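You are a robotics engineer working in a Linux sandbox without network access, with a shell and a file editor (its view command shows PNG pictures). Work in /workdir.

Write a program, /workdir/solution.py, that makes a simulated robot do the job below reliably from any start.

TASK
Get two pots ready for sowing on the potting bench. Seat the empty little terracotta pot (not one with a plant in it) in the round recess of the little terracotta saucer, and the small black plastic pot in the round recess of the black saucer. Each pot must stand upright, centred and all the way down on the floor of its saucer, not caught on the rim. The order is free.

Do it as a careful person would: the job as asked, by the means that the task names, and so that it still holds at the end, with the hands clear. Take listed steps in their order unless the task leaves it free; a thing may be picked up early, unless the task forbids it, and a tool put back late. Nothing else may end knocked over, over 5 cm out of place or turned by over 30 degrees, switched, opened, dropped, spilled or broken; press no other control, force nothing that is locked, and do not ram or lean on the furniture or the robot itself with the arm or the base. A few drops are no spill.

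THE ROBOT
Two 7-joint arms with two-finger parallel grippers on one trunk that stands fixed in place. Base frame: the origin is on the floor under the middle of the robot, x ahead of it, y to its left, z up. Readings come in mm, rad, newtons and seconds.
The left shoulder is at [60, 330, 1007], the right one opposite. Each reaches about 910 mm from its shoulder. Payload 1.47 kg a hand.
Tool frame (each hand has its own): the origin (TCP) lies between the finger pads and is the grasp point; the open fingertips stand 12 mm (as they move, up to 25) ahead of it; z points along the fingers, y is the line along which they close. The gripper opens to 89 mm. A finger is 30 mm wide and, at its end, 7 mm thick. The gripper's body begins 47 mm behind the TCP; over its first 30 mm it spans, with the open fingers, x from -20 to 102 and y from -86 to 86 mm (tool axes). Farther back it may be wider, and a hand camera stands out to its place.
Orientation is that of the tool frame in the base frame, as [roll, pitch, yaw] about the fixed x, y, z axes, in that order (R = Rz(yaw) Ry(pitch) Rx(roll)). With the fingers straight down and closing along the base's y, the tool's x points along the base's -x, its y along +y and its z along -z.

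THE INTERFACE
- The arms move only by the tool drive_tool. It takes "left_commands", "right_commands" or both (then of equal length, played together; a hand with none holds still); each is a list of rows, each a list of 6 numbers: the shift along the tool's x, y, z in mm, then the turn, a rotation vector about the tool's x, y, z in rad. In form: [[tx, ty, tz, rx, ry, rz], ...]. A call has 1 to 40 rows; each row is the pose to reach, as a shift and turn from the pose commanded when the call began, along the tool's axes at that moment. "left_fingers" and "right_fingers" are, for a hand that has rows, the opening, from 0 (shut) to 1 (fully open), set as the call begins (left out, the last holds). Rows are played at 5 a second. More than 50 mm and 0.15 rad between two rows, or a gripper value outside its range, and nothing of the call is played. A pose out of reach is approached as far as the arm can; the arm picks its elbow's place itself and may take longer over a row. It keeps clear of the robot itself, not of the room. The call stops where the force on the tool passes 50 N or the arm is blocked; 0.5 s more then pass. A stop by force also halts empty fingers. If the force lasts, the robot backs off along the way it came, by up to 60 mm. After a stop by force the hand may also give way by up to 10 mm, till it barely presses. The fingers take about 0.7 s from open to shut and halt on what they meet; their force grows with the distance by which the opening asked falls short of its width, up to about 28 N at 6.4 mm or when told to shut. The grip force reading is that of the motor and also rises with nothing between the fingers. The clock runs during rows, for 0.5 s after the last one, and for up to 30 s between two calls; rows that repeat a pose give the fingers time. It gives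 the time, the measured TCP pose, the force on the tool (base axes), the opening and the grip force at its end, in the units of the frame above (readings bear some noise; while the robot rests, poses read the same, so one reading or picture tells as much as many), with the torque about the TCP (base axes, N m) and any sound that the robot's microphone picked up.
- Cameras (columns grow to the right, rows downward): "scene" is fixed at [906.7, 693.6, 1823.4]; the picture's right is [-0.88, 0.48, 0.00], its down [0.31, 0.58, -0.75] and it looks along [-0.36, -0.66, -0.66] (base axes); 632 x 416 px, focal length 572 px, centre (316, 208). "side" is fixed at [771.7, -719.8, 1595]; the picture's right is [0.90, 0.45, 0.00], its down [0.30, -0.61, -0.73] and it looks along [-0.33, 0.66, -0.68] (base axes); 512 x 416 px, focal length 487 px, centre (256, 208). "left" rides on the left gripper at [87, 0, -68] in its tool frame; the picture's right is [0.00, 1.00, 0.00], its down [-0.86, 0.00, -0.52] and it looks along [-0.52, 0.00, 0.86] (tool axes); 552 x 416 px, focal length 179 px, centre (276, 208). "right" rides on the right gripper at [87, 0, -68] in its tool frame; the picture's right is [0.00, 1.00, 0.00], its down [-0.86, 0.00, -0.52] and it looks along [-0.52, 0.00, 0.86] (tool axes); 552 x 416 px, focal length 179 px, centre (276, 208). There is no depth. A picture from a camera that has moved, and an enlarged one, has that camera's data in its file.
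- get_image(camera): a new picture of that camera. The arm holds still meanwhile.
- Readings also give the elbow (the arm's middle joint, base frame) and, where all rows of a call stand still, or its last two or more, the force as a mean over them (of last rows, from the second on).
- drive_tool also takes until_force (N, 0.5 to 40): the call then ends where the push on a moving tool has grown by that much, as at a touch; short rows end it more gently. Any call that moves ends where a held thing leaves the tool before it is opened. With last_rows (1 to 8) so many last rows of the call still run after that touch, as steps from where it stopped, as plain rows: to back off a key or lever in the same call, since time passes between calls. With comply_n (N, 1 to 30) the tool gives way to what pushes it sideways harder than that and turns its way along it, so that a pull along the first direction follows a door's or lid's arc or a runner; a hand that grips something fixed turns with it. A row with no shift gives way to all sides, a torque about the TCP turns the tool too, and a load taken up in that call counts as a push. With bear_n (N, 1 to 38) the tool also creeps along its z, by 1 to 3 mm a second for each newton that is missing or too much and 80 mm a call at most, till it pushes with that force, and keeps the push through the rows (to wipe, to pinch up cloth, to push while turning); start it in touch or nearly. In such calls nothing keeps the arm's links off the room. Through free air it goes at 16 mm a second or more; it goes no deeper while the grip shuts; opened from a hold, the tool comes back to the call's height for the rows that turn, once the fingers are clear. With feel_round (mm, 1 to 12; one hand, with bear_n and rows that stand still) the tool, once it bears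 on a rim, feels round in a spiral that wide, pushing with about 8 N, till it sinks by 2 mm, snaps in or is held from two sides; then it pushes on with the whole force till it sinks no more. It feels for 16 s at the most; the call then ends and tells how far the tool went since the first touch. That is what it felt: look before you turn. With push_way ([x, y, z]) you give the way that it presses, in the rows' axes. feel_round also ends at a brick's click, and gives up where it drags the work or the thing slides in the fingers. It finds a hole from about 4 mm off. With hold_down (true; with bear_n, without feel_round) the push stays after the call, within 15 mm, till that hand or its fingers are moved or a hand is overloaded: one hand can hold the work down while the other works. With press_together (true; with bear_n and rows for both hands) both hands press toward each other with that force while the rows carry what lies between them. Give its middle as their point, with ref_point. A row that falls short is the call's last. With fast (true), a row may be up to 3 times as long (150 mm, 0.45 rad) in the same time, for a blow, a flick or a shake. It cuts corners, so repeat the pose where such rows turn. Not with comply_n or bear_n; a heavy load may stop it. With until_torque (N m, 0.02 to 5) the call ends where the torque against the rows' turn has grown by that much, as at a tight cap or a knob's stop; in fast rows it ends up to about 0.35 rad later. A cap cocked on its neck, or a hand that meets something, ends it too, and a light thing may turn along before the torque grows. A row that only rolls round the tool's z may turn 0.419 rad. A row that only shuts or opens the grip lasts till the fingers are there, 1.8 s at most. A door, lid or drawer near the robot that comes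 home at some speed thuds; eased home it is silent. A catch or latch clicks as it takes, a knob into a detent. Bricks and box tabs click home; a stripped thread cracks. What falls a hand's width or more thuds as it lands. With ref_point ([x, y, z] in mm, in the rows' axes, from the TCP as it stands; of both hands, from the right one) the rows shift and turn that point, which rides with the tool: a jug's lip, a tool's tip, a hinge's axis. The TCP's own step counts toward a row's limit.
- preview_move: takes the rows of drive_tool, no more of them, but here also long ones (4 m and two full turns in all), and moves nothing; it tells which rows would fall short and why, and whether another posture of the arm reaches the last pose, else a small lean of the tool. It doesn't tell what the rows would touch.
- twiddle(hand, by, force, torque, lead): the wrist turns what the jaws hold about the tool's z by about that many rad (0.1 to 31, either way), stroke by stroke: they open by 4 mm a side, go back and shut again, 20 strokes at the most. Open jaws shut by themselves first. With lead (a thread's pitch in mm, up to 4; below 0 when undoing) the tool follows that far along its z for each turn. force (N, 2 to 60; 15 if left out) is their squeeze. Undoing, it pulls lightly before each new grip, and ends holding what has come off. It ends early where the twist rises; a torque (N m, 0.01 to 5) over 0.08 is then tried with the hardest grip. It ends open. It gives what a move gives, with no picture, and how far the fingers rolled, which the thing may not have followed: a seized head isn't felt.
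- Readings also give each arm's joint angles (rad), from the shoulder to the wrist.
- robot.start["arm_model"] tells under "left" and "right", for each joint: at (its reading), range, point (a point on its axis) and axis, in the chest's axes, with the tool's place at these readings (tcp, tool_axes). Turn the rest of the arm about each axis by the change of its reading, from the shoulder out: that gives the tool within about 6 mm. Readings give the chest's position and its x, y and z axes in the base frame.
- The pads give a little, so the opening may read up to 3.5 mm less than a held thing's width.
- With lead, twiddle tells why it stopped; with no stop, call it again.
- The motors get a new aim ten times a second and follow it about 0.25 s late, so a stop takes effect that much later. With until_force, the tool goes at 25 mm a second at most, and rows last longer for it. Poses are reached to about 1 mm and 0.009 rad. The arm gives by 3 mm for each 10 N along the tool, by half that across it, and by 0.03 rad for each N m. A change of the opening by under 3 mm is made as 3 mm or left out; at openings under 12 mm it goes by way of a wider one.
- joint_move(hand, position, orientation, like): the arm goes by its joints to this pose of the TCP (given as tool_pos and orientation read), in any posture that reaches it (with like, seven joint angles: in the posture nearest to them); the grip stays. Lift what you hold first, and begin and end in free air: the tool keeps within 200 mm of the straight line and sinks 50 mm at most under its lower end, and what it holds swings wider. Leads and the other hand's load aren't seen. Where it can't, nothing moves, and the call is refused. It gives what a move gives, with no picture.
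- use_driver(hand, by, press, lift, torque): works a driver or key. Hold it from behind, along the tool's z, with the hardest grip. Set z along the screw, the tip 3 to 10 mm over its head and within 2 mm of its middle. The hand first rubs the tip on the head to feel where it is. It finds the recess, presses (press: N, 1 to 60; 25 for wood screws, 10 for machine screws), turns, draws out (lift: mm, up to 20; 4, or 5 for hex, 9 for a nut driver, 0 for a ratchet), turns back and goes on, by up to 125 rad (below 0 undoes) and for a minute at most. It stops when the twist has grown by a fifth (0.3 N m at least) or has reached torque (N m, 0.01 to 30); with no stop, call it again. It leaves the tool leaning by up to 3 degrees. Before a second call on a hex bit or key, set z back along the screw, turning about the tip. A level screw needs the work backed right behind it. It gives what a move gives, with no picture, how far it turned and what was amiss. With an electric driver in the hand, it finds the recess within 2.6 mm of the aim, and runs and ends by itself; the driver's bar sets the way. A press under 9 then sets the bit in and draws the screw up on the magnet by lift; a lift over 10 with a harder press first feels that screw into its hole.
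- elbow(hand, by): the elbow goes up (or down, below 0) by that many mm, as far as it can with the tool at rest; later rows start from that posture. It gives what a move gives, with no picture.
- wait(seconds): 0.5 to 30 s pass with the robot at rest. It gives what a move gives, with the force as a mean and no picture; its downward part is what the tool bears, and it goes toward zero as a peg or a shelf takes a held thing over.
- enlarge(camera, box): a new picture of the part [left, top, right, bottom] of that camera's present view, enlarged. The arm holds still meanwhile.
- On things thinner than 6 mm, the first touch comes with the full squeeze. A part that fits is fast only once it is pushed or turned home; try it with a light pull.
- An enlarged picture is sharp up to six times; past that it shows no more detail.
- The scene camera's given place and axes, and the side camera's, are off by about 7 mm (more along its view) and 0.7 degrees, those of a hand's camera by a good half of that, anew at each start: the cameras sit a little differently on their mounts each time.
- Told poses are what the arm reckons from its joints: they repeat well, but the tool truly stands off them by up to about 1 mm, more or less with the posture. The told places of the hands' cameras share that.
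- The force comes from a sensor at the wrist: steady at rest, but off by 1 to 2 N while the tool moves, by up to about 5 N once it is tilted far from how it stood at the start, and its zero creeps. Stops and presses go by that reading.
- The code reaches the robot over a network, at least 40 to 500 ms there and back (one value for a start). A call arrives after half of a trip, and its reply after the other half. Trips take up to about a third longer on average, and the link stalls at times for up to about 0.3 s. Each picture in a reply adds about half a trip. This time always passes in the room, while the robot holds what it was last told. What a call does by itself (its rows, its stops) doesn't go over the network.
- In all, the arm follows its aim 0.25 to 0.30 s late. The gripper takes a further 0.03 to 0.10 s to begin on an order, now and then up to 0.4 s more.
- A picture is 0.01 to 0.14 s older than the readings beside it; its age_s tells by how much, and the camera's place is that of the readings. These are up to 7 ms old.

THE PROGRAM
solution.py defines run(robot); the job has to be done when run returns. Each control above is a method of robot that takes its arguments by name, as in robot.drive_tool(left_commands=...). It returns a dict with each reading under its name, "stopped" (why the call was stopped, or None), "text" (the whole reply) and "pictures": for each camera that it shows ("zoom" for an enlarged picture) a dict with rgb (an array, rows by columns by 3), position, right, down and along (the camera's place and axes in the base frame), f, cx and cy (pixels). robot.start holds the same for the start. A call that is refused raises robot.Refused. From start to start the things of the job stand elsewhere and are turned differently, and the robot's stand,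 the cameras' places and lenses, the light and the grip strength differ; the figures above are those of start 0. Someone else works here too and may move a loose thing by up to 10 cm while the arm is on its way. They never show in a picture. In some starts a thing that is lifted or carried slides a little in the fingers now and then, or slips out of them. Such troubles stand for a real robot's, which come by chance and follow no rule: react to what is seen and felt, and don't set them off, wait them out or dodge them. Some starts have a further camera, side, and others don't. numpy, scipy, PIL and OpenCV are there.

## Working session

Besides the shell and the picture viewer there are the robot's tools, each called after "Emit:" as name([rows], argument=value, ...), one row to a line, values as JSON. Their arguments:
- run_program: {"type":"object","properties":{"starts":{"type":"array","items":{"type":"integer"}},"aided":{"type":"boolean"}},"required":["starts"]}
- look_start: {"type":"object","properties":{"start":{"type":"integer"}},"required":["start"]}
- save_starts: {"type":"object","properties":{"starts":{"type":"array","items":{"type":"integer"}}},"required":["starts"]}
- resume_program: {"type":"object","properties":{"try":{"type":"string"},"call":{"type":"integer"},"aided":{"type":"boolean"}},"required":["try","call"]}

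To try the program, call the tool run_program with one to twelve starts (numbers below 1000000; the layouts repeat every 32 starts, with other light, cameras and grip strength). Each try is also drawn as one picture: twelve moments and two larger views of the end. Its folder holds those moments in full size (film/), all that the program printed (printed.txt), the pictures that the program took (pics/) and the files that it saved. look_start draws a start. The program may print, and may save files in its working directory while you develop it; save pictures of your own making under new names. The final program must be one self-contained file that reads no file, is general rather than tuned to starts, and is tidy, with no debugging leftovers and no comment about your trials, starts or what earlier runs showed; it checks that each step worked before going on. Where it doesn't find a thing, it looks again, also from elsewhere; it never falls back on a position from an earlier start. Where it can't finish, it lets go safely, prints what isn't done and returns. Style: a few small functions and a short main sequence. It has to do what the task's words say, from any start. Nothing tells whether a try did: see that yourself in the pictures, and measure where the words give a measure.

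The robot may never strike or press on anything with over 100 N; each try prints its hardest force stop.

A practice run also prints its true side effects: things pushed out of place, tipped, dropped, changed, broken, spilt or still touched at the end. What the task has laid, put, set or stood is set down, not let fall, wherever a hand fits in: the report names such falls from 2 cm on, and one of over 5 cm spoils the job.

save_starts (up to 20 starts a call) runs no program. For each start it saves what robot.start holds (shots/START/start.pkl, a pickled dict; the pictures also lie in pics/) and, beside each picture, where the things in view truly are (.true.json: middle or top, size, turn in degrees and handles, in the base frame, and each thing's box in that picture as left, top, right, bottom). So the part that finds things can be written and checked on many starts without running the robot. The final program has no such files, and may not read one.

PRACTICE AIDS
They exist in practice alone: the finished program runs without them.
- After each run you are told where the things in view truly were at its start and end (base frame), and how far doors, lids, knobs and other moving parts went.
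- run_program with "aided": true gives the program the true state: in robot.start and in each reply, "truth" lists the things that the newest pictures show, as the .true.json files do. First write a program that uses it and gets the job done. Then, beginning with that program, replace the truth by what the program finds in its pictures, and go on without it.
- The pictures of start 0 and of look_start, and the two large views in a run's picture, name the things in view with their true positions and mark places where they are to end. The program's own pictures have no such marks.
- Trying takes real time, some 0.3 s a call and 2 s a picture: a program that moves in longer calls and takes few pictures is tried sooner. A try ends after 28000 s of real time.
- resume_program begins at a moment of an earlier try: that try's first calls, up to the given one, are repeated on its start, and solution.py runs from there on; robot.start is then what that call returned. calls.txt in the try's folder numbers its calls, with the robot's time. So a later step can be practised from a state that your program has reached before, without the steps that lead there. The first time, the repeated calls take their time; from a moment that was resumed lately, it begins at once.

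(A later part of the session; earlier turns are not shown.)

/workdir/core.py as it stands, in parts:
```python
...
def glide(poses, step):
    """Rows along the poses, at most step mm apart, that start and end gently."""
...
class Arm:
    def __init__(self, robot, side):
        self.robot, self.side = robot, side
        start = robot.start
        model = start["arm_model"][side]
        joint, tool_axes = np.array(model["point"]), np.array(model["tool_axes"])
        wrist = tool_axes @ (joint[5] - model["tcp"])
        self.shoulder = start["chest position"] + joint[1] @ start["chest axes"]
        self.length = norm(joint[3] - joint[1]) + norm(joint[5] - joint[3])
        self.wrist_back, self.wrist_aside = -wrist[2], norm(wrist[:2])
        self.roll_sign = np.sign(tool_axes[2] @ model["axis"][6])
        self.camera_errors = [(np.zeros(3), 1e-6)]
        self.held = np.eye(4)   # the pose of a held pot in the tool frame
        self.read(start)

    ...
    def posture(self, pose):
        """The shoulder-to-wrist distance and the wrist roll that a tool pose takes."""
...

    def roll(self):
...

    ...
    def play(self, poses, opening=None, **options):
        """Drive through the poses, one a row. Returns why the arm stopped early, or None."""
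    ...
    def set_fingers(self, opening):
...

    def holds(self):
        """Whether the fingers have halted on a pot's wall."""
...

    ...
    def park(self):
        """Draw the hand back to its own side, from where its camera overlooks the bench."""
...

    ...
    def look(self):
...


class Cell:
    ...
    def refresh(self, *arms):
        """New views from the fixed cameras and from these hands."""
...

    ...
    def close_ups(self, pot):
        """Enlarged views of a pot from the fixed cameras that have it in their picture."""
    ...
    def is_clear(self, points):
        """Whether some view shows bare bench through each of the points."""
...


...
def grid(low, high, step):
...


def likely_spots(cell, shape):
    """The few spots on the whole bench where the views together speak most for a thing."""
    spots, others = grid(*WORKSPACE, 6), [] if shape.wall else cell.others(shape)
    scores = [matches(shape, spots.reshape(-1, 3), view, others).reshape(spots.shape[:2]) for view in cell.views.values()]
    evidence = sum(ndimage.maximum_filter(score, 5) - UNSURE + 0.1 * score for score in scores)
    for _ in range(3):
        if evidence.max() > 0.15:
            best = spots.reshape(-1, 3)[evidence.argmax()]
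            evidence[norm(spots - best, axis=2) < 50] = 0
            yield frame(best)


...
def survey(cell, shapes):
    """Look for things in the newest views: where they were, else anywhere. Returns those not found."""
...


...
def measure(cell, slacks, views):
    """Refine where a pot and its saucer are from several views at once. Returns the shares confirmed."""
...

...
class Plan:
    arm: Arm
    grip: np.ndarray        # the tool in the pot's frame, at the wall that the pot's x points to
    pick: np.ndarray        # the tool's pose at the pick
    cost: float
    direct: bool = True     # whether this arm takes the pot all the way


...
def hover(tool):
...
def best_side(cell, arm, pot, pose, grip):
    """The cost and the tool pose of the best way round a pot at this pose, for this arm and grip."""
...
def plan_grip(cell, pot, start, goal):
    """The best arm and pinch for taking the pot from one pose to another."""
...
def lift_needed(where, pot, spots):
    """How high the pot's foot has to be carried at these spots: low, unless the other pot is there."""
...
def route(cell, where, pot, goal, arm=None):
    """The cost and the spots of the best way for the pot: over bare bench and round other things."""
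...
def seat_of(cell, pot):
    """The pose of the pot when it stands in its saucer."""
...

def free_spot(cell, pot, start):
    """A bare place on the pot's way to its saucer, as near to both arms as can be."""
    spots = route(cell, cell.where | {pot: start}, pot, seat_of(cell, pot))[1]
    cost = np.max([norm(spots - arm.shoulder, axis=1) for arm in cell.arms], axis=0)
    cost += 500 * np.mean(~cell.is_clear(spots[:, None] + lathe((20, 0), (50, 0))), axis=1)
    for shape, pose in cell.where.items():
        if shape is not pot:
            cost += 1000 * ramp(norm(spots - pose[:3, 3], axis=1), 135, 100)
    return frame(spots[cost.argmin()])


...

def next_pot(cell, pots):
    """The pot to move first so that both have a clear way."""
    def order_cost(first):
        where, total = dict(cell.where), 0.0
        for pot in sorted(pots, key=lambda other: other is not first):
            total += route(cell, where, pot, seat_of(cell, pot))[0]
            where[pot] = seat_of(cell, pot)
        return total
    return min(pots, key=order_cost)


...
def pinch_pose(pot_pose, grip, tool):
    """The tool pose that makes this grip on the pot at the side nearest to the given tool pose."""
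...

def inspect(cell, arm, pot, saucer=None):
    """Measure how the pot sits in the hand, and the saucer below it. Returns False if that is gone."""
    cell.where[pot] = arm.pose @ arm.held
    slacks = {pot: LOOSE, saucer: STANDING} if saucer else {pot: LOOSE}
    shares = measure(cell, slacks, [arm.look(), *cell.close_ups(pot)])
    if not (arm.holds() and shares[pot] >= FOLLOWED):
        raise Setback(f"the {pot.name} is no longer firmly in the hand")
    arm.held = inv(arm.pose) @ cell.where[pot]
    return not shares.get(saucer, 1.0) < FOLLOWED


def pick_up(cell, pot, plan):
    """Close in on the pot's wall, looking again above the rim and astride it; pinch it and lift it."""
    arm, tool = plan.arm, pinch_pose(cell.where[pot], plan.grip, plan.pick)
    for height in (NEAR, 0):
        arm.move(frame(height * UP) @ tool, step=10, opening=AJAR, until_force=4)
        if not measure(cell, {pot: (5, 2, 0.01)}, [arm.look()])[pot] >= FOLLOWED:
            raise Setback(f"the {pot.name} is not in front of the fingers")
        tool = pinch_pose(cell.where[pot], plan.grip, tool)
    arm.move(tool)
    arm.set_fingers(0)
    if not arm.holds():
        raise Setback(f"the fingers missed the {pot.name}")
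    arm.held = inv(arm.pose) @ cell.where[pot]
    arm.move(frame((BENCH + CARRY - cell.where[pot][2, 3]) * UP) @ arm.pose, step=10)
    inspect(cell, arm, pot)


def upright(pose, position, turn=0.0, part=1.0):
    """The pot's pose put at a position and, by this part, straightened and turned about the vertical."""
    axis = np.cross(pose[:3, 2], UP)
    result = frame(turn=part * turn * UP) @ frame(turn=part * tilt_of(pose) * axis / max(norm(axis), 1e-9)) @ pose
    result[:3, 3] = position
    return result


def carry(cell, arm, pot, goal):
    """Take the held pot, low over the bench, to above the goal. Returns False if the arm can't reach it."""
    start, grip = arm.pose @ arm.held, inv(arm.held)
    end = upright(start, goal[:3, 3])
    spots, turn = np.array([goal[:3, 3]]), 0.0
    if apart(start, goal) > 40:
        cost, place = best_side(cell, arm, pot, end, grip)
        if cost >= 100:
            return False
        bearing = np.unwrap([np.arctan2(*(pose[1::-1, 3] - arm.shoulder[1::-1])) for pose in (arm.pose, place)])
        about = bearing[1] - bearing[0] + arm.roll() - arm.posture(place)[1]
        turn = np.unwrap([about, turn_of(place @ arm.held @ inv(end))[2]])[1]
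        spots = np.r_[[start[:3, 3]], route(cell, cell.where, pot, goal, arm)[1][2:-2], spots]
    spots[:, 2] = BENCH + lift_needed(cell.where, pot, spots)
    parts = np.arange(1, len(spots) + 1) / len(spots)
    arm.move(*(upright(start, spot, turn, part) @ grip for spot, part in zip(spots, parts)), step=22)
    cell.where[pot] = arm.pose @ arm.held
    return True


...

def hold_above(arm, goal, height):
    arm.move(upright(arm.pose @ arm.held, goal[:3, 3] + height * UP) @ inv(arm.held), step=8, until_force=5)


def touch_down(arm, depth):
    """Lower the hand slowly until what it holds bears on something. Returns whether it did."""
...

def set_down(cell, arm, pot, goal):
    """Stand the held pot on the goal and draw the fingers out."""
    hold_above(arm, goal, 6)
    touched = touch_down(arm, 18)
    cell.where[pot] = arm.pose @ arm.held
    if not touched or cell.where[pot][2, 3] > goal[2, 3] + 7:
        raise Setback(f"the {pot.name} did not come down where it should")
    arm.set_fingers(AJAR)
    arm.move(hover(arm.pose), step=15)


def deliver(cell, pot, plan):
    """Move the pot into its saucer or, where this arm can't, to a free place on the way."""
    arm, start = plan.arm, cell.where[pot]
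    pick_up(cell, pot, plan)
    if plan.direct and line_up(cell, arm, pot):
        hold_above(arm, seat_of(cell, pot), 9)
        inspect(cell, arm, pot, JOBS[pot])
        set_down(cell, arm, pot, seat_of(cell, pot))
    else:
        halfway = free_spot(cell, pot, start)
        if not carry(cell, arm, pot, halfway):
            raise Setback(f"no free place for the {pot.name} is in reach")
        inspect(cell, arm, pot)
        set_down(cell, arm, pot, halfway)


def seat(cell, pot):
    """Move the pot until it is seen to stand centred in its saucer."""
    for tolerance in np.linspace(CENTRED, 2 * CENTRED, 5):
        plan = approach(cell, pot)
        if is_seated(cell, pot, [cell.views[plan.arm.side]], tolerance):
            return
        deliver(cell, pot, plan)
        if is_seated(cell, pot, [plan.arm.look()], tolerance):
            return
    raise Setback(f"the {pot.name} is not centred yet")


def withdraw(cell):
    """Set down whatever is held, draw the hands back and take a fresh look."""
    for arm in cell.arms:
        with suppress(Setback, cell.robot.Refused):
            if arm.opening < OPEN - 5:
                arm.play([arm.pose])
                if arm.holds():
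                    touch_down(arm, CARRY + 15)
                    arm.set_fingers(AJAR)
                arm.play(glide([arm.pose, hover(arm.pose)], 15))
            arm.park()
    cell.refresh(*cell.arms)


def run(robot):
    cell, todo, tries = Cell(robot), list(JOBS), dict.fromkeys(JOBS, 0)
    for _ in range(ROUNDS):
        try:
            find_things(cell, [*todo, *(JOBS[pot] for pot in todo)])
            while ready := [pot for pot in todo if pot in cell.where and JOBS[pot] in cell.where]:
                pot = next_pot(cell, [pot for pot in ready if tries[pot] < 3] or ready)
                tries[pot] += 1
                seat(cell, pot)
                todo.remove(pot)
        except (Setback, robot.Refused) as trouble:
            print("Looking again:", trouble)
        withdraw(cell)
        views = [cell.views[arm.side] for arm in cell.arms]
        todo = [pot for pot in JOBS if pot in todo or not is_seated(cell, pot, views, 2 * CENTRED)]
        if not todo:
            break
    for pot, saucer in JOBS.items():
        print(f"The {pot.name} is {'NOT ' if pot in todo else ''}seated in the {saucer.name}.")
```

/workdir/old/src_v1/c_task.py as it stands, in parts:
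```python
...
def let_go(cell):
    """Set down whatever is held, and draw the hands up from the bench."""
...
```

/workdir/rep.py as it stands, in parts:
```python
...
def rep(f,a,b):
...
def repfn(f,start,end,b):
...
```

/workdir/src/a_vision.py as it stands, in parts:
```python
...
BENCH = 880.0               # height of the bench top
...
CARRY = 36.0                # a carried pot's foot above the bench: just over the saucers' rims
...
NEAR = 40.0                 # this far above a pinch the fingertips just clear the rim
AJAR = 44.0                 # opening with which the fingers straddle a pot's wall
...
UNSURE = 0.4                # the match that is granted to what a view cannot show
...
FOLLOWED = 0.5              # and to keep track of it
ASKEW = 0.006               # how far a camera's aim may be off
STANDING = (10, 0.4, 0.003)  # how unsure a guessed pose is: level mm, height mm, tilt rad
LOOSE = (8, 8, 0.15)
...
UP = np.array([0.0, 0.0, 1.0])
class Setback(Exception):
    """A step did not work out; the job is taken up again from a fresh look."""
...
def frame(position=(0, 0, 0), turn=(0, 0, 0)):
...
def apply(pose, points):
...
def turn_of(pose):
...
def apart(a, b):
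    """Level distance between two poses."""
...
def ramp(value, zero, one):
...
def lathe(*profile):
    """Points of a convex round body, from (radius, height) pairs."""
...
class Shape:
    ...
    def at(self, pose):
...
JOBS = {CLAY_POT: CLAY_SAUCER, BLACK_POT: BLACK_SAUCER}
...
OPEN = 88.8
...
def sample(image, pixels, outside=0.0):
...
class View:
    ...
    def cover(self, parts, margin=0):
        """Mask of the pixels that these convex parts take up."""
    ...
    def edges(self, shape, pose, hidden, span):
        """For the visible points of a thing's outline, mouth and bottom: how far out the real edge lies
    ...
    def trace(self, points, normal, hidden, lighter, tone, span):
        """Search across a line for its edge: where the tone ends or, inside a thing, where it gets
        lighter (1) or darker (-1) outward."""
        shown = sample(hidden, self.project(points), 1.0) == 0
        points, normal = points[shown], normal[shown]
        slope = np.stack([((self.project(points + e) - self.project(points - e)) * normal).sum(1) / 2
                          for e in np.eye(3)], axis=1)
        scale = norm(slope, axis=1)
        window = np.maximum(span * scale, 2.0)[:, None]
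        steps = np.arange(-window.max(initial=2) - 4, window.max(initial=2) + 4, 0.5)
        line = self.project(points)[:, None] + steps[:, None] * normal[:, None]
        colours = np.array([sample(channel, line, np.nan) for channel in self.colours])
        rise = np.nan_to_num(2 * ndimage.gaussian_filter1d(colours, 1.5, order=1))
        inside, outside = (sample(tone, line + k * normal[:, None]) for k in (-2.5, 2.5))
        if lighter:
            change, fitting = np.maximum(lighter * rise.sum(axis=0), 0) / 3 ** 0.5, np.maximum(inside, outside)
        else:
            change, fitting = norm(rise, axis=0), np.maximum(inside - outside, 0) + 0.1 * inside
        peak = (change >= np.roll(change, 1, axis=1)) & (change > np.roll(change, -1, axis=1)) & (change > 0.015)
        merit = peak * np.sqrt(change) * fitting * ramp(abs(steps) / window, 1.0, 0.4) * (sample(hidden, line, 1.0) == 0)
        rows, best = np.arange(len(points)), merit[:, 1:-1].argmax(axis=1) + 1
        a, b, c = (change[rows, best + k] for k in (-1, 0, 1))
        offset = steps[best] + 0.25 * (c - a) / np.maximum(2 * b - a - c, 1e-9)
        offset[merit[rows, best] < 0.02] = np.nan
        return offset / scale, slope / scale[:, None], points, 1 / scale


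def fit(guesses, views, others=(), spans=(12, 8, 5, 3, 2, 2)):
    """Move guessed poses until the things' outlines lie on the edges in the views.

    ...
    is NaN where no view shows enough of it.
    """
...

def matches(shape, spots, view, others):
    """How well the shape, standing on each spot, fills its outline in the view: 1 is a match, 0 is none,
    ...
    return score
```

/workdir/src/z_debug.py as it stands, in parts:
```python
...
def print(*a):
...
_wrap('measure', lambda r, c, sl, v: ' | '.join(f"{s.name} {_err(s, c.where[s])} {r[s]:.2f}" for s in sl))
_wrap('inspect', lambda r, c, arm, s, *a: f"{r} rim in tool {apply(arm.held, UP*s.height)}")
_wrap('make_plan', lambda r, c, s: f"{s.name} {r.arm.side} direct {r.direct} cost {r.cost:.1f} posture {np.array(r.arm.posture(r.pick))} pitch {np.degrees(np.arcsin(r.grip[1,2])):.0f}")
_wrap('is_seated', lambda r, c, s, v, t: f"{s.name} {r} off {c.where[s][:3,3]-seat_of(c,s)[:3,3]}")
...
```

```bash
cd /workdir && cat rep.py && cp src_bak1/a_vision.py src/a_vision.py && python - <<'E'
from rep import *
repfn(A,'def fit(','def matches(','''def fit(guesses, views, others=()):
    """Move guessed poses until the things' outlines lie on the edges in the views.

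    guesses holds a pose and its slack for each shape. Outline behind or before the other parts is left
    out. Several views are first shifted onto the guesses, so that they agree. Returns for each shape its
    pose and the best share of its outline that a view confirms: NaN where no view shows enough of it.
    """
    poses = {shape: pose for shape, (pose, _) in guesses.items()}
    pivots = {shape: apply(pose, UP * shape.height * 0.8) for shape, pose in poses.items()}
    slacks = {shape: np.repeat(slack, (2, 1, 3)) for shape, (_, slack) in guesses.items()}
    several, middle = len(views) > 1, next(iter(pivots.values()))
    slacks |= {view: np.full(3, ASKEW * norm(view.eye - middle) if several else 0.01) for view in views}
    slack = np.concatenate(list(slacks.values()))
    columns = dict(zip(slacks, np.split(np.arange(len(slack)), np.cumsum([len(s) for s in slacks.values()]))))
    views_only = np.where(np.arange(len(slack)) < 6 * len(guesses), 1e-5, slack)
    stages = [(span, views_only) for span in (24, 16) if several] + [(span, slack) for span in (12, 8, 5, 3, 2, 2)]
    change = np.zeros(len(slack))
    for span, give in stages:
        blocks = {}
        for view, shape in product(views, guesses):
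            drift = frame(change[columns[view]])
            near = [*others, *(part for other in poses if other is not shape for part in other.at(poses[other]))]
            hidden = view.hand | view.cover([apply(drift, part) for part in near], 3)
            offset, way, points, grain = view.edges(shape, drift @ poses[shape], hidden, span)
            jacobian = np.zeros((len(offset), len(slack)))
            jacobian[:, columns[view]] = way
            jacobian[:, columns[shape]] = np.c_[way, np.cross(points - apply(drift, pivots[shape]), way)]
            target = np.nan_to_num(offset, nan=1e3) + jacobian @ change
            blocks[view, shape] = jacobian, target, np.hypot(0.4, 0.6 * grain)
        jacobian, target, noise = map(np.concatenate, zip(*blocks.values()))
        for width in (span, span / 2, span / 4, span / 8):
            misfit = (target - jacobian @ change) / np.maximum(noise, width)
            weighted = jacobian.T * 0.25 / (noise * (1 + misfit ** 2)) ** 2
            change = np.linalg.solve(weighted @ jacobian + np.diag(give ** -2), weighted @ target)
        for shape, (guess, _) in guesses.items():
            shift, turn = np.split(change[columns[shape]], 2)
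            poses[shape] = frame(pivots[shape] + shift, turn) @ frame(-pivots[shape]) @ guess
    shares = dict.fromkeys(guesses, np.nan)
    for (_, shape), (jacobian, target, noise) in blocks.items():
        if len(target) >= 30:
            shares[shape] = np.fmax(shares[shape], np.mean(abs(target - jacobian @ change) < 2 * noise))
    return {shape: (poses[shape], shares[shape]) for shape in guesses}


''')
rep(A,'''        merit = peak * np.sqrt(change) * fitting * ramp(abs(steps) / window, 1.0, 0.4) * (sample(hidden, line, 1.0) == 0)
''','''        peak &= sample(hidden, line, 1.0) == 0
        merit = peak * np.sqrt(change) * fitting * ramp(abs(steps) / window, 1.0, 0.4)
''')
rep(B,'''        self.held = np.eye(4)   # the pose of a held pot in the tool frame
''','''        self.pot, self.held = None, np.eye(4)   # the pot last pinched, and its pose in the tool frame
''')
rep(C,'''    scores = [matches(shape, spots.reshape(-1, 3), view, others).reshape(spots.shape[:2]) for view in cell.views.values()]
    evidence = sum(ndimage.maximum_filter(score, 5) - UNSURE + 0.1 * score for score in scores)
''','''    evidence = np.zeros(spots.shape[:2])
    for view in cell.views.values():
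        score = matches(shape, spots.reshape(-1, 3), view, others).reshape(evidence.shape)
        evidence += ndimage.maximum_filter(score, 5) - UNSURE + 0.1 * score
''')
rep(C,'''    grip: np.ndarray        # the tool in the pot's frame, at the wall that the pot's x points to
    pick: np.ndarray        # the tool's pose at the pick
    cost: float
    direct: bool = True     # whether this arm takes the pot all the way
''','''    grip: np.ndarray            # the tool in the pot's frame, at the wall that the pot's x points to
    pick: np.ndarray            # the tool's pose at the pick
    cost: float
    halfway: np.ndarray = None  # where the other arm takes over, if this one can't go all the way
''')
repfn(C,'def free_spot(','def next_pot(','''def free_spot(cell, pot, spots, *places):
    """Of these spots, a bare one that is clear of the other things and as near to all the places as can be."""
    cost = np.max([norm(spots - place, axis=1) for place in places], axis=0)
    cost += 500 * np.mean(~cell.is_clear(spots[:, None] + lathe((20, 0), (50, 0))), axis=1)
    for shape, pose in cell.where.items():
        if shape is not pot:
            cost += 1000 * ramp(norm(spots - pose[:3, 3], axis=1), 135, 100)
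    return frame(spots[cost.argmin()])


def make_plan(cell, pot):
    """Straight into the saucer if one arm reaches both, else to a place where the other arm takes over."""
    start, seat = cell.where[pot], seat_of(cell, pot)
    plan = plan_grip(cell, pot, start, seat)
    if plan.cost >= 100:
        halfway = free_spot(cell, pot, route(cell, cell.where, pot, seat)[1], *(arm.shoulder for arm in cell.arms))
        plan = plan_grip(cell, pot, start, halfway)
        plan.halfway = halfway
        if max(plan.cost, plan_grip(cell, pot, halfway, seat).cost) >= 100:
            raise Setback(f"the {pot.name} or its saucer is out of reach")
    return plan


''')
repfn(C,'def inspect(','def upright(','''def inspect(cell, arm, saucer=None):
    """Measure how the pot sits in the hand, and the saucer below it. Returns False if that is gone."""
    pot = arm.pot
    cell.where[pot] = arm.pose @ arm.held
    slacks = {pot: LOOSE, saucer: STANDING} if saucer else {pot: LOOSE}
    shares = measure(cell, slacks, [arm.look(), *cell.close_ups(pot)])
    if not (arm.holds() and shares[pot] >= FOLLOWED):
        raise Setback(f"the {pot.name} is no longer firmly in the hand")
    arm.held = inv(arm.pose) @ cell.where[pot]
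    return not shares.get(saucer, 1.0) < FOLLOWED


def pick_up(cell, pot, plan):
    """Close in on the pot's wall, looking again above the rim and astride it; pinch it and lift it."""
    arm, tool = plan.arm, pinch_pose(cell.where[pot], plan.grip, plan.pick)
    for height in (NEAR, 0):
        arm.move(frame(height * UP) @ tool, step=10, opening=AJAR, until_force=4)
        if not measure(cell, {pot: (5, 2, 0.01)}, [arm.look()])[pot] >= FOLLOWED:
            raise Setback(f"the {pot.name} is not in front of the fingers")
        tool = pinch_pose(cell.where[pot], plan.grip, tool)
    arm.move(tool)
    arm.set_fingers(0)
    arm.pot, arm.held = pot, inv(arm.pose) @ cell.where[pot]
    if not arm.holds():
        raise Setback(f"the fingers missed the {pot.name}")
    arm.move(frame((BENCH + CARRY - cell.where[pot][2, 3]) * UP) @ arm.pose, step=10)
    inspect(cell, arm)


''')
repfn(C,'def carry(','def hold_above(','''def carry(cell, arm, goal):
    """Take the held pot, low over the bench, to above the goal."""
    pot, start, grip = arm.pot, arm.pose @ arm.held, inv(arm.held)
    cell.where[pot], end = start, upright(start, goal[:3, 3])
    spots, turn = np.array([start[:3, 3], goal[:3, 3]]), 0.0
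    if apart(start, goal) > 40:
        cost, place = best_side(cell, arm, pot, end, grip)
        if cost >= 100:
            raise Setback(f"the place for the {pot.name} is out of this arm's reach")
        bearing = np.unwrap([np.arctan2(*(pose[1::-1, 3] - arm.shoulder[1::-1])) for pose in (arm.pose, place)])
        about = bearing[1] - bearing[0] + arm.roll() - arm.posture(place)[1]
        turn = np.unwrap([about, turn_of(place @ arm.held @ inv(end))[2]])[1]
        spots = np.insert(spots, 1, route(cell, cell.where, pot, goal, arm)[1][2:-2], axis=0)
    spots[:, 2] = BENCH + lift_needed(cell.where, pot, spots)
    parts = np.arange(1, len(spots) + 1) / len(spots)
    arm.move(*(upright(start, spot, turn, part) @ grip for spot, part in zip(spots, parts)), step=22)


def line_up(cell, arm):
    """Bring the held pot above its saucer, following that if it has been moved."""
    pot, saucer = arm.pot, JOBS[arm.pot]
    for _ in range(5):
        carry(cell, arm, seat_of(cell, pot))
        if not inspect(cell, arm, saucer):
            cell.refresh(arm)
            if survey(cell, [saucer]):
                break
        elif apart(cell.where[pot], seat_of(cell, pot)) < 6:
            return
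    raise Setback(f"the {pot.name} could not be lined up with its saucer")


''')
repfn(C,'def set_down(','def seat(','''def set_down(cell, arm, goal):
    """Stand the held pot on the goal and draw the fingers out."""
    hold_above(arm, goal, 6)
    touched = touch_down(arm, 18)
    cell.where[arm.pot] = arm.pose @ arm.held
    if not touched or cell.where[arm.pot][2, 3] > goal[2, 3] + 7:
        raise Setback(f"the {arm.pot.name} did not come down where it should")
    arm.set_fingers(AJAR)
    arm.move(hover(arm.pose), step=15)


def put_in_saucer(cell, arm):
    """Line the held pot up, measure it once more inside the saucer's rim and set it down."""
    line_up(cell, arm)
    hold_above(arm, seat_of(cell, arm.pot), 9)
    inspect(cell, arm, JOBS[arm.pot])
    set_down(cell, arm, seat_of(cell, arm.pot))


def put_on_bench(cell, arm, spot):
    carry(cell, arm, spot)
    inspect(cell, arm)
    set_down(cell, arm, spot)


''')
rep(C,'''        deliver(cell, pot, plan)
''','''        pick_up(cell, pot, plan)
        if plan.halfway is None:
            put_in_saucer(cell, plan.arm)
        else:
            put_on_bench(cell, plan.arm, plan.halfway)
''')
repfn(C,'def withdraw(','def run(','''def let_go(cell, arm):
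    """Stand a held pot on a free spot nearby or, failing that, where it is. Then back the fingers away."""
    arm.play([arm.pose])
    if arm.holds():
        near = 0.9 * (arm.pose @ arm.held)[:3, 3] + 0.1 * arm.shoulder
        with suppress(Setback):
            spots = grid(near - 200, near + 200, 10).reshape(-1, 3)
            put_on_bench(cell, arm, free_spot(cell, arm.pot, spots, near))
    if arm.holds():
        touch_down(arm, max((arm.pose @ arm.held)[2, 3] - BENCH, 0) + 20)
    arm.set_fingers(AJAR)
    arm.play(glide([arm.pose, hover(arm.pose)], 15))


def withdraw(cell):
    """Let go, draw the hands back and take a fresh look."""
    for arm in cell.arms:
        with suppress(Setback, cell.robot.Refused):
            if arm.opening < OPEN - 5:
                let_go(cell, arm)
            arm.park()
    cell.refresh(*cell.arms)


''')
rep(Z,'''lambda r, c, arm, s, *a: f"{r} rim in tool {apply(arm.held, UP*s.height)}")''','''lambda r, c, arm, *a: f"{r} rim in tool {apply(arm.held, UP*arm.pot.height)}")''')
rep(Z,'direct {r.direct}','direct {r.halfway is None}')
E
cat > src/y_fault.py <<'E'

# ---- fault injection (practice only)
_FQ = []; _CUT = [None]
_carry = carry
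def carry(cell, arm, goal):
    if _FQ and apart(arm.pose @ arm.held, goal) > 100 and _FQ[0][0] != 'saucer':
        _CUT[0] = _FQ.pop(0); print('FAULT', _CUT[0], arm.pot.name)
        spot = arm.pose @ arm.held; mv = arm.move
        def move(*poses, **k):
            kind, left = _CUT[0]
            d = [apart(p @ arm.held, goal) for p in poses]
            n = max(1, next(i for i, x in enumerate(d) if x <= left) + 1)
            mv(*poses[:n], **k)
            if kind == 'drop':
                arm.set_fingers(30); arm.play([frame(8 * UP) @ arm.pose] * 2); arm.set_fingers(0)
            raise Setback(f'injected {kind} {d[n-1]:.0f} mm before the goal')
        arm.move = move
        try: _carry(cell, arm, goal)
        finally: del arm.move
    else: _carry(cell, arm, goal)
_pick = pick_up
def pick_up(cell, pot, plan):
    _pick(cell, pot, plan)
    if _FQ and _FQ[0][0] == 'saucer':
        _, d = _FQ.pop(0); print('FAULT saucer', d, pot.name)
        s = JOBS[pot]; g = grid(cell.where[s][:2, 3] - d, cell.where[s][:2, 3] + d, 10).reshape(-1, 3)
        g = g[abs(norm(g - cell.where[s][:3, 3], axis=1) - d) < 10]
        w = cell.where.pop(s); cell.where[s] = free_spot(cell, pot, g, g[len(g) // 3]); print('   #', w[:3, 3], cell.where[s][:3, 3])
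_run2 = run
def run(robot):
    k = int(abs(robot.start['left_tool_pos'][0] * 10 + robot.start['right_tool_pos'][1] * 10))
    rng = np.random.default_rng(k)
    _FQ.extend(_FAULTS[i] for i in rng.integers(len(_FAULTS), size=2)); _run2(robot)
E
cat > build.sh <<'E'
#!/bin/bash
# build.sh [final|debug|noside] ["fault list"]
cd /workdir; cat src/a_vision.py src/b_robot.py src/c_task.py > core.py
cp core.py solution.py
if [ "$1" != final ]; then cat src/z_debug.py >> solution.py; [ "$1" = noside ] && echo "_NOSIDE = True" >> solution.py || echo "_NOSIDE = False" >> solution.py; fi
if [ -n "$2" ]; then cat src/y_fault.py >> solution.py; echo "_FAULTS = $2" >> solution.py; fi
E
./build.sh debug "[('drop',150),('drop',60),('drop',30),('drop',15),('short',40),('short',100),('saucer',90),('saucer',30)]"; python -c "import solution" ; awk 'length>120{print FILENAME": "FNR}' core.py
```

```text
A='/workdir/src/a_vision.py';B='/workdir/src/b_robot.py';C='/workdir/src/c_task.py';Z='/workdir/src/z_debug.py'
def rep(f,a,b):
    s=open(f).read(); assert s.count(a)==1,(f,a,s.count(a)); open(f,'w').write(s.replace(a,b))
def repfn(f,start,end,b):
    s=open(f).read(); i=s.index(start); j=s.index(end,i+1) if end else len(s); open(f,'w').write(s[:i]+b+s[j:])
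```

Emit:
run_program(starts=[64,65,66,67,69,70,71,73,74,75,78,79], aided=true)

```text
start 64: the program ran to its end; ended at 176 s after 121 calls; force stops 0; side effects: none; picture: runs/012_start64/film.png
truly, at the start (base frame, mm): little clay pot middle [528.0, 93.0, 930.0], turned -63.0 degrees; clay saucer top [551.0, -387.0, 886.0], turned 177.0 degrees; small plastic plant pot middle [747.0, -242.0, 928.0], turned -85.0 degrees; black saucer top [652.0, -84.0, 884.0], turned 152.0 degrees; scrubbing brush middle [599.0, 553.0, 922.0], turned -70.0 degrees; white measuring bowl middle [600.0, 340.0, 906.0], turned 0.0 degrees; little clay saucer middle [551.0, -387.0, 890.0], turned 177.0 degrees; red cup of grit middle [790.0, 420.0, 935.0], turned 0.0 degrees
truly, at the end (base frame, mm): little clay pot middle [551.0, -387.0, 936.0], turned -102.0 degrees; clay saucer top [551.0, -387.0, 886.0], turned 177.0 degrees; small plastic plant pot middle [652.0, -85.0, 932.0], turned -72.0 degrees; black saucer top [652.0, -84.0, 884.0], turned 152.0 degrees; scrubbing brush middle [599.0, 553.0, 922.0], turned -70.0 degrees; little clay saucer middle [551.0, -387.0, 890.0], turned 177.0 degrees
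truly, parts that move: left potting bench drawer slides from 0 (shut) to 385 (open) mm: 0 at the start, 0 to 0 on the way, 0 at the end; plant food pump slides from 0 (shut) to 13 (open) mm: -0 at the start, -0 to -0 on the way, -0 at the end; right potting bench drawer slides from 0 (shut) to 385 (open) mm: 0 at the start, 0 to 0 on the way, 0 at the end
Looking again: the right arm did not get there: stopped in row 7 (right hand): the held thing left the tool; the commanded pose is now the measured one
FAULT saucer 90 clay pot
FAULT ('drop', 60) clay pot
Looking again: injected drop 60 mm before the goal
The clay pot is seated in the clay saucer.
The black pot is seated in the black saucer.

start 65: the program ran to its end; ended at 162 s after 126 calls; force stops 0; side effects: none; picture: runs/012_start65/film.png
truly, at the start (base frame, mm): little clay pot middle [327.0, 443.0, 930.0], turned -4.0 degrees; clay saucer top [716.0, 273.0, 886.0], turned 33.0 degrees; small plastic plant pot middle [669.0, 536.0, 928.0], turned 24.0 degrees; black saucer top [419.0, 306.0, 884.0], turned -42.0 degrees; yellow bowl of vinegar middle [381.0, 706.0, 910.0], turned 45.0 degrees; black saucer middle [419.0, 306.0, 890.0], turned -42.0 degrees; plant food pump middle [418.0, 842.0, 1114.0], slid to -0.0 (shut 0.0, open 13.0); funnel middle [579.0, 677.0, 942.0], turned -45.0 degrees; white measuring bowl middle [149.0, 700.0, 906.0], turned 45.0 degrees; liquid plant food middle [430.0, 854.0, 985.0], turned 45.0 degrees; left potting bench drawer middle [281.0, 695.0, 741.0], slid to 0.0 (shut 0.0, open 385.0); red cup of grit middle [226.0, 891.0, 935.0], turned 45.0 degrees
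truly, at the end (base frame, mm): little clay pot middle [715.0, 273.0, 936.0], turned 56.0 degrees; clay saucer top [716.0, 273.0, 886.0], turned 33.0 degrees; small plastic plant pot middle [420.0, 306.0, 932.0], turned -63.0 degrees; black saucer top [419.0, 306.0, 884.0], turned -42.0 degrees; plant food pump middle [418.0, 842.0, 1114.0], slid to -0.0 (shut 0.0, open 13.0); yellow bowl of vinegar middle [381.0, 706.0, 910.0], turned 45.0 degrees; black saucer middle [419.0, 306.0, 890.0], turned -42.0 degrees; white measuring bowl middle [149.0, 700.0, 906.0], turned 45.0 degrees; funnel middle [579.0, 677.0, 942.0], turned -45.0 degrees; liquid plant food middle [430.0, 854.0, 985.0], turned 45.0 degrees
truly, parts that move: plant food pump slides from 0 (shut) to 13 (open) mm: -0 at the start, -0 to -0 on the way, -0 at the end; left potting bench drawer slides from 0 (shut) to 385 (open) mm: 0 at the start, 0 to 0 on the way, 0 at the end; right potting bench drawer slides from 0 (shut) to 385 (open) mm: 0 at the start, 0 to 0 on the way, 0 at the end
FAULT ('drop', 150) clay pot
Looking again: injected drop 148 mm before the goal
FAULT ('drop', 15) clay pot
Looking again: injected drop 0 mm before the goal
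The clay pot is seated in the clay saucer.
The black pot is seated in the black saucer.

start 66: the program ran to its end; ended at 142 s after 98 calls; force stops 0; side effects: none; picture: runs/012_start66/film.png
truly, at the start (base frame, mm): little clay pot middle [553.0, 41.0, 930.0], turned 136.0 degrees; clay saucer top [613.0, -396.0, 886.0], turned -64.0 degrees; small plastic plant pot middle [698.0, -33.0, 928.0], turned -89.0 degrees; black saucer top [706.0, -223.0, 884.0], turned -31.0 degrees; white measuring bowl middle [600.0, 290.0, 906.0], turned 0.0 degrees; little clay saucer middle [613.0, -396.0, 890.0], turned -64.0 degrees; black saucer middle [706.0, -223.0, 890.0], turned -31.0 degrees
truly, at the end (base frame, mm): little clay pot middle [613.0, -396.0, 936.0], turned 111.0 degrees; clay saucer top [613.0, -396.0, 886.0], turned -63.0 degrees; small plastic plant pot middle [705.0, -223.0, 932.0], turned -117.0 degrees; black saucer top [706.0, -223.0, 884.0], turned -31.0 degrees; scrubbing brush middle [599.0, 503.0, 922.0], turned -70.0 degrees
truly, parts that move: left potting bench drawer slides from 0 (shut) to 385 (open) mm: 0 at the start, 0 to 0 on the way, 0 at the end; plant food pump slides from 0 (shut) to 13 (open) mm: -0 at the start, -0 to -0 on the way, -0 at the end; right potting bench drawer slides from 0 (shut) to 385 (open) mm: 0 at the start, 0 to 0 on the way, 0 at the end
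FAULT saucer 90 clay pot
FAULT ('drop', 60) clay pot
Looking again: injected drop 54 mm before the goal
The clay pot is seated in the clay saucer.
The black pot is seated in the black saucer.

start 67: the program ran to its end; ended at 234 s after 144 calls; force stops 0; side effects: none; picture: runs/012_start67/film.png
truly, at the start (base frame, mm): little clay pot middle [546.0, 69.0, 930.0], turned 114.0 degrees; clay saucer top [672.0, -314.0, 886.0], turned -26.0 degrees; small plastic plant pot middle [763.0, -45.0, 928.0], turned -72.0 degrees; black saucer top [574.0, -122.0, 884.0], turned 55.0 degrees; black saucer middle [574.0, -122.0, 890.0], turned 55.0 degrees; little clay saucer middle [672.0, -314.0, 890.0], turned -26.0 degrees; white measuring bowl middle [600.0, 340.0, 906.0], turned 0.0 degrees
truly, at the end (base frame, mm): little clay pot middle [673.0, -314.0, 936.0], turned 72.0 degrees; clay saucer top [672.0, -314.0, 886.0], turned -26.0 degrees; small plastic plant pot middle [574.0, -122.0, 932.0], turned -95.0 degrees; black saucer top [574.0, -122.0, 884.0], turned 55.0 degrees; scrubbing brush middle [599.0, 553.0, 922.0], turned -70.0 degrees
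truly, parts that move: left potting bench drawer slides from 0 (shut) to 385 (open) mm: 0 at the start, 0 to 0 on the way, 0 at the end; right potting bench drawer slides from 0 (shut) to 385 (open) mm: 0 at the start, 0 to 0 on the way, 0 at the end; plant food pump slides from 0 (shut) to 13 (open) mm: -0 at the start, -0 to -0 on the way, -0 at the end
FAULT ('drop', 60) clay pot
Looking again: injected drop 56 mm before the goal
FAULT ('drop', 30) clay pot
Looking again: injected drop 22 mm before the goal
The clay pot is seated in the clay saucer.
The black pot is seated in the black saucer.

start 69: the program ran to its end; ended at 128 s after 86 calls; force stops 0; side effects: none; picture: runs/012_start69/film.png
truly, at the start (base frame, mm): little clay pot middle [522.0, 177.0, 930.0], turned -116.0 degrees; clay saucer top [576.0, -350.0, 886.0], turned 67.0 degrees; small plastic plant pot middle [764.0, -106.0, 928.0], turned 31.0 degrees; black saucer top [526.0, -149.0, 884.0], turned -10.0 degrees; black saucer middle [526.0, -149.0, 890.0], turned -10.0 degrees; white measuring bowl middle [600.0, 340.0, 906.0], turned 0.0 degrees; little clay saucer middle [576.0, -350.0, 890.0], turned 67.0 degrees
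truly, at the end (base frame, mm): little clay pot middle [576.0, -350.0, 936.0], turned -161.0 degrees; clay saucer top [576.0, -350.0, 886.0], turned 67.0 degrees; small plastic plant pot middle [525.0, -148.0, 932.0], turned 31.0 degrees; black saucer top [526.0, -149.0, 884.0], turned -10.0 degrees; scrubbing brush middle [599.0, 553.0, 922.0], turned -70.0 degrees; little clay saucer middle [576.0, -350.0, 890.0], turned 67.0 degrees
truly, parts that move: left potting bench drawer slides from 0 (shut) to 385 (open) mm: 0 at the start, 0 to 0 on the way, 0 at the end; right potting bench drawer slides from 0 (shut) to 385 (open) mm: 0 at the start, 0 to 0 on the way, 0 at the end; plant food pump slides from 0 (shut) to 13 (open) mm: -0 at the start, -0 to -0 on the way, -0 at the end
FAULT saucer 90 clay pot
FAULT saucer 30 black pot
The clay pot is seated in the clay saucer.
The black pot is seated in the black saucer.

start 70: the program ran to its end; ended at 140 s after 109 calls; force stops 0; side effects: none; picture: runs/012_start70/film.png
truly, at the start (base frame, mm): little clay pot middle [608.0, 113.0, 930.0], turned -101.0 degrees; clay saucer top [700.0, -352.0, 886.0], turned 178.0 degrees; small plastic plant pot middle [538.0, -295.0, 928.0], turned 145.0 degrees; black saucer top [701.0, -197.0, 884.0], turned -94.0 degrees; scrubbing brush middle [599.0, 503.0, 922.0], turned -70.0 degrees; white measuring bowl middle [600.0, 290.0, 906.0], turned 0.0 degrees; red cup of grit middle [790.0, 370.0, 935.0], turned 0.0 degrees
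truly, at the end (base frame, mm): little clay pot middle [700.0, -352.0, 936.0], turned -131.0 degrees; clay saucer top [700.0, -352.0, 886.0], turned 178.0 degrees; small plastic plant pot middle [701.0, -198.0, 932.0], turned 161.0 degrees; black saucer top [701.0, -197.0, 884.0], turned -94.0 degrees; scrubbing brush middle [599.0, 503.0, 922.0], turned -70.0 degrees
truly, parts that move: left potting bench drawer slides from 0 (shut) to 385 (open) mm: 0 at the start, 0 to 0 on the way, 0 at the end; plant food pump slides from 0 (shut) to 13 (open) mm: -0 at the start, -0 to -0 on the way, -0 at the end; right potting bench drawer slides from 0 (shut) to 385 (open) mm: 0 at the start, 0 to 0 on the way, 0 at the end
FAULT ('short', 100) clay pot
Looking again: injected short 93 mm before the goal
FAULT saucer 30 clay pot
The clay pot is seated in the clay saucer.
The black pot is seated in the black saucer.

start 71: the program ran to its end; ended at 118 s after 97 calls; force stops 0; side effects: none; picture: runs/012_start71/film.png
truly, at the start (base frame, mm): little clay pot middle [719.0, 149.0, 930.0], turned 151.0 degrees; clay saucer top [744.0, -360.0, 886.0], turned -69.0 degrees; small plastic plant pot middle [665.0, -163.0, 928.0], turned -71.0 degrees; black saucer top [703.0, -22.0, 884.0], turned -176.0 degrees; scrubbing brush middle [599.0, 553.0, 922.0], turned -70.0 degrees; white measuring bowl middle [600.0, 340.0, 906.0], turned 0.0 degrees
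truly, at the end (base frame, mm): little clay pot middle [744.0, -360.0, 936.0], turned 142.0 degrees; clay saucer top [744.0, -360.0, 886.0], turned -69.0 degrees; small plastic plant pot middle [704.0, -21.0, 932.0], turned -55.0 degrees; black saucer top [703.0, -22.0, 884.0], turned -176.0 degrees; scrubbing brush middle [599.0, 553.0, 922.0], turned -70.0 degrees
truly, parts that move: left potting bench drawer slides from 0 (shut) to 385 (open) mm: 0 at the start, 0 to 0 on the way, 0 at the end; plant food pump slides from 0 (shut) to 13 (open) mm: -0 at the start, -0 to -0 on the way, -0 at the end; right potting bench drawer slides from 0 (shut) to 385 (open) mm: 0 at the start, 0 to 0 on the way, 0 at the end
FAULT saucer 90 clay pot
FAULT ('drop', 150) clay pot
Looking again: injected drop 139 mm before the goal
The clay pot is seated in the clay saucer.
The black pot is seated in the black saucer.

start 73: the program ran to its end; ended at 547 s after 330 calls; force stops 0; side effects: none; picture: runs/012_start73/film.png
truly, at the start (base frame, mm): little clay pot middle [532.0, 234.0, 930.0], turned 75.0 degrees; clay saucer top [779.0, -301.0, 886.0], turned 49.0 degrees; small plastic plant pot middle [717.0, -27.0, 928.0], turned 20.0 degrees; black saucer top [528.0, 4.0, 884.0], turned 9.0 degrees; scrubbing brush middle [599.0, 603.0, 922.0], turned -70.0 degrees; black saucer middle [528.0, 4.0, 890.0], turned 9.0 degrees; white measuring bowl middle [600.0, 390.0, 906.0], turned 0.0 degrees
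truly, at the end (base frame, mm): little clay pot middle [779.0, -301.0, 936.0], turned 28.0 degrees; clay saucer top [779.0, -301.0, 886.0], turned 49.0 degrees; small plastic plant pot middle [5.0, -294.0, 46.0], turned -50.0 degrees; black saucer top [528.0, 4.0, 884.0], turned 9.0 degrees; scrubbing brush middle [599.0, 603.0, 922.0], turned -70.0 degrees; white measuring bowl middle [600.0, 390.0, 906.0], turned 0.0 degrees
truly, parts that move: right potting bench drawer slides from 0 (shut) to 385 (open) mm: 0 at the start, 0 to 0 on the way, 0 at the end; left potting bench drawer slides from 0 (shut) to 385 (open) mm: 0 at the start, 0 to 0 on the way, 0 at the end; plant food pump slides from 0 (shut) to 13 (open) mm: -0 at the start, -0 to -0 on the way, -0 at the end
FAULT saucer 90 black pot
FAULT ('drop', 150) black pot
Looking again: injected drop 149 mm before the goal
The clay pot is seated in the clay saucer.
The black pot is NOT seated in the black saucer.

start 74: the program ran to its end; ended at 156 s after 128 calls; force stops 0; side effects: none; picture: runs/012_start74/film.png
truly, at the start (base frame, mm): little clay pot middle [556.0, 147.0, 930.0], turned 110.0 degrees; clay saucer top [547.0, -339.0, 886.0], turned 127.0 degrees; small plastic plant pot middle [811.0, -247.0, 928.0], turned 83.0 degrees; black saucer top [561.0, -138.0, 884.0], turned 23.0 degrees; black saucer middle [561.0, -138.0, 890.0], turned 23.0 degrees; yellow bowl of vinegar middle [800.0, 99.0, 910.0], turned 0.0 degrees; white measuring bowl middle [600.0, 340.0, 906.0], turned 0.0 degrees; plant food pump middle [923.0, 169.0, 1114.0], slid to -0.0 (shut 0.0, open 13.0); little clay saucer middle [547.0, -339.0, 890.0], turned 127.0 degrees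; liquid plant food middle [940.0, 169.0, 985.0], turned 0.0 degrees
truly, at the end (base frame, mm): little clay pot middle [547.0, -339.0, 936.0], turned 54.0 degrees; clay saucer top [547.0, -339.0, 886.0], turned 127.0 degrees; small plastic plant pot middle [560.0, -139.0, 932.0], turned 82.0 degrees; black saucer top [561.0, -138.0, 884.0], turned 23.0 degrees; scrubbing brush middle [599.0, 553.0, 922.0], turned -70.0 degrees; little clay saucer middle [547.0, -339.0, 890.0], turned 127.0 degrees
truly, parts that move: plant food pump slides from 0 (shut) to 13 (open) mm: -0 at the start, -0 to -0 on the way, -0 at the end; left potting bench drawer slides from 0 (shut) to 385 (open) mm: 0 at the start, 0 to 0 on the way, 0 at the end; right potting bench drawer slides from 0 (shut) to 385 (open) mm: 0 at the start, 0 to 0 on the way, 0 at the end
FAULT ('drop', 30) clay pot
Looking again: injected drop 0 mm before the goal
FAULT ('drop', 150) black pot
Looking again: injected drop 142 mm before the goal
The clay pot is seated in the clay saucer.
The black pot is seated in the black saucer.

start 75: the program ran to its end; ended at 674 s after 334 calls; force stops 0; side effects: clay pot broken; picture: runs/012_start75/film.png
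truly, at the start (base frame, mm): little clay pot middle [568.0, 153.0, 930.0], turned -112.0 degrees; clay saucer top [636.0, -346.0, 886.0], turned 1.0 degrees; small plastic plant pot middle [700.0, -185.0, 928.0], turned 174.0 degrees; black saucer top [694.0, -47.0, 884.0], turned 14.0 degrees; black saucer middle [694.0, -47.0, 890.0], turned 14.0 degrees
truly, at the end (base frame, mm): little clay pot middle [14566.0, 6350.0, -59952.0], turned -108.0 degrees; clay saucer top [634.0, -346.0, 886.0], turned -1.0 degrees; small plastic plant pot middle [694.0, -45.0, 932.0], turned 173.0 degrees; black saucer top [694.0, -47.0, 884.0], turned 14.0 degrees
truly, parts that move: left potting bench drawer slides from 0 (shut) to 385 (open) mm: 0 at the start, 0 to 0 on the way, 0 at the end; right potting bench drawer slides from 0 (shut) to 385 (open) mm: 0 at the start, 0 to 0 on the way, 0 at the end
FAULT ('drop', 30) clay pot
Looking again: injected drop 19 mm before the goal
FAULT ('drop', 60) clay pot
The clay pot is NOT seated in the clay saucer.
The black pot is seated in the black saucer.

start 78: the program ran to its end; ended at 652 s after 348 calls; force stops 0; side effects: clay pot broken; clay saucer broken; picture: runs/012_start78/film.png
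truly, at the start (base frame, mm): little clay pot middle [582.0, 132.0, 930.0], turned 94.0 degrees; clay saucer top [534.0, -442.0, 886.0], turned 96.0 degrees; small plastic plant pot middle [714.0, -113.0, 928.0], turned -142.0 degrees; black saucer top [544.0, -194.0, 884.0], turned -79.0 degrees; scrubbing brush middle [599.0, 503.0, 922.0], turned -70.0 degrees; black saucer middle [544.0, -194.0, 890.0], turned -79.0 degrees; white measuring bowl middle [600.0, 290.0, 906.0], turned 0.0 degrees
truly, at the end (base frame, mm): little clay pot middle [14507.0, 6250.0, -59950.0], turned -98.0 degrees; small plastic plant pot middle [543.0, -195.0, 932.0], turned -144.0 degrees; black saucer top [544.0, -194.0, 884.0], turned -79.0 degrees; scrubbing brush middle [599.0, 503.0, 922.0], turned -70.0 degrees
truly, parts that move: left potting bench drawer slides from 0 (shut) to 385 (open) mm: 0 at the start, 0 to 0 on the way, 0 at the end; plant food pump slides from 0 (shut) to 13 (open) mm: -0 at the start, -0 to -0 on the way, -0 at the end; right potting bench drawer slides from 0 (shut) to 385 (open) mm: 0 at the start, 0 to 0 on the way, 0 at the end
FAULT ('drop', 30) clay pot
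Looking again: injected drop 21 mm before the goal
FAULT saucer 90 black pot
The clay pot is NOT seated in the clay saucer.
The black pot is seated in the black saucer.

start 79: the program ran to its end; ended at 147 s after 105 calls; force stops 0; side effects: none; picture: runs/012_start79/film.png
truly, at the start (base frame, mm): little clay pot middle [594.0, 167.0, 930.0], turned -22.0 degrees; clay saucer top [560.0, -279.0, 886.0], turned -61.0 degrees; small plastic plant pot middle [758.0, -287.0, 928.0], turned -75.0 degrees; black saucer top [609.0, -100.0, 884.0], turned 116.0 degrees; scrubbing brush middle [599.0, 553.0, 922.0], turned -70.0 degrees; little clay saucer middle [560.0, -279.0, 890.0], turned -61.0 degrees; white measuring bowl middle [600.0, 340.0, 906.0], turned 0.0 degrees; black saucer middle [609.0, -100.0, 890.0], turned 116.0 degrees
truly, at the end (base frame, mm): little clay pot middle [560.0, -279.0, 936.0], turned -77.0 degrees; clay saucer top [560.0, -279.0, 886.0], turned -61.0 degrees; small plastic plant pot middle [609.0, -101.0, 932.0], turned -61.0 degrees; black saucer top [609.0, -100.0, 884.0], turned 115.0 degrees; scrubbing brush middle [599.0, 553.0, 922.0], turned -70.0 degrees
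truly, parts that move: left potting bench drawer slides from 0 (shut) to 385 (open) mm: 0 at the start, 0 to 0 on the way, 0 at the end; plant food pump slides from 0 (shut) to 13 (open) mm: -0 at the start, -0 to -0 on the way, -0 at the end; right potting bench drawer slides from 0 (shut) to 385 (open) mm: 0 at the start, 0 to 0 on the way, 0 at the end
FAULT saucer 30 clay pot
FAULT ('drop', 60) clay pot
Looking again: injected drop 59 mm before the goal
The clay pot is seated in the clay saucer.
The black pot is seated in the black saucer.
```

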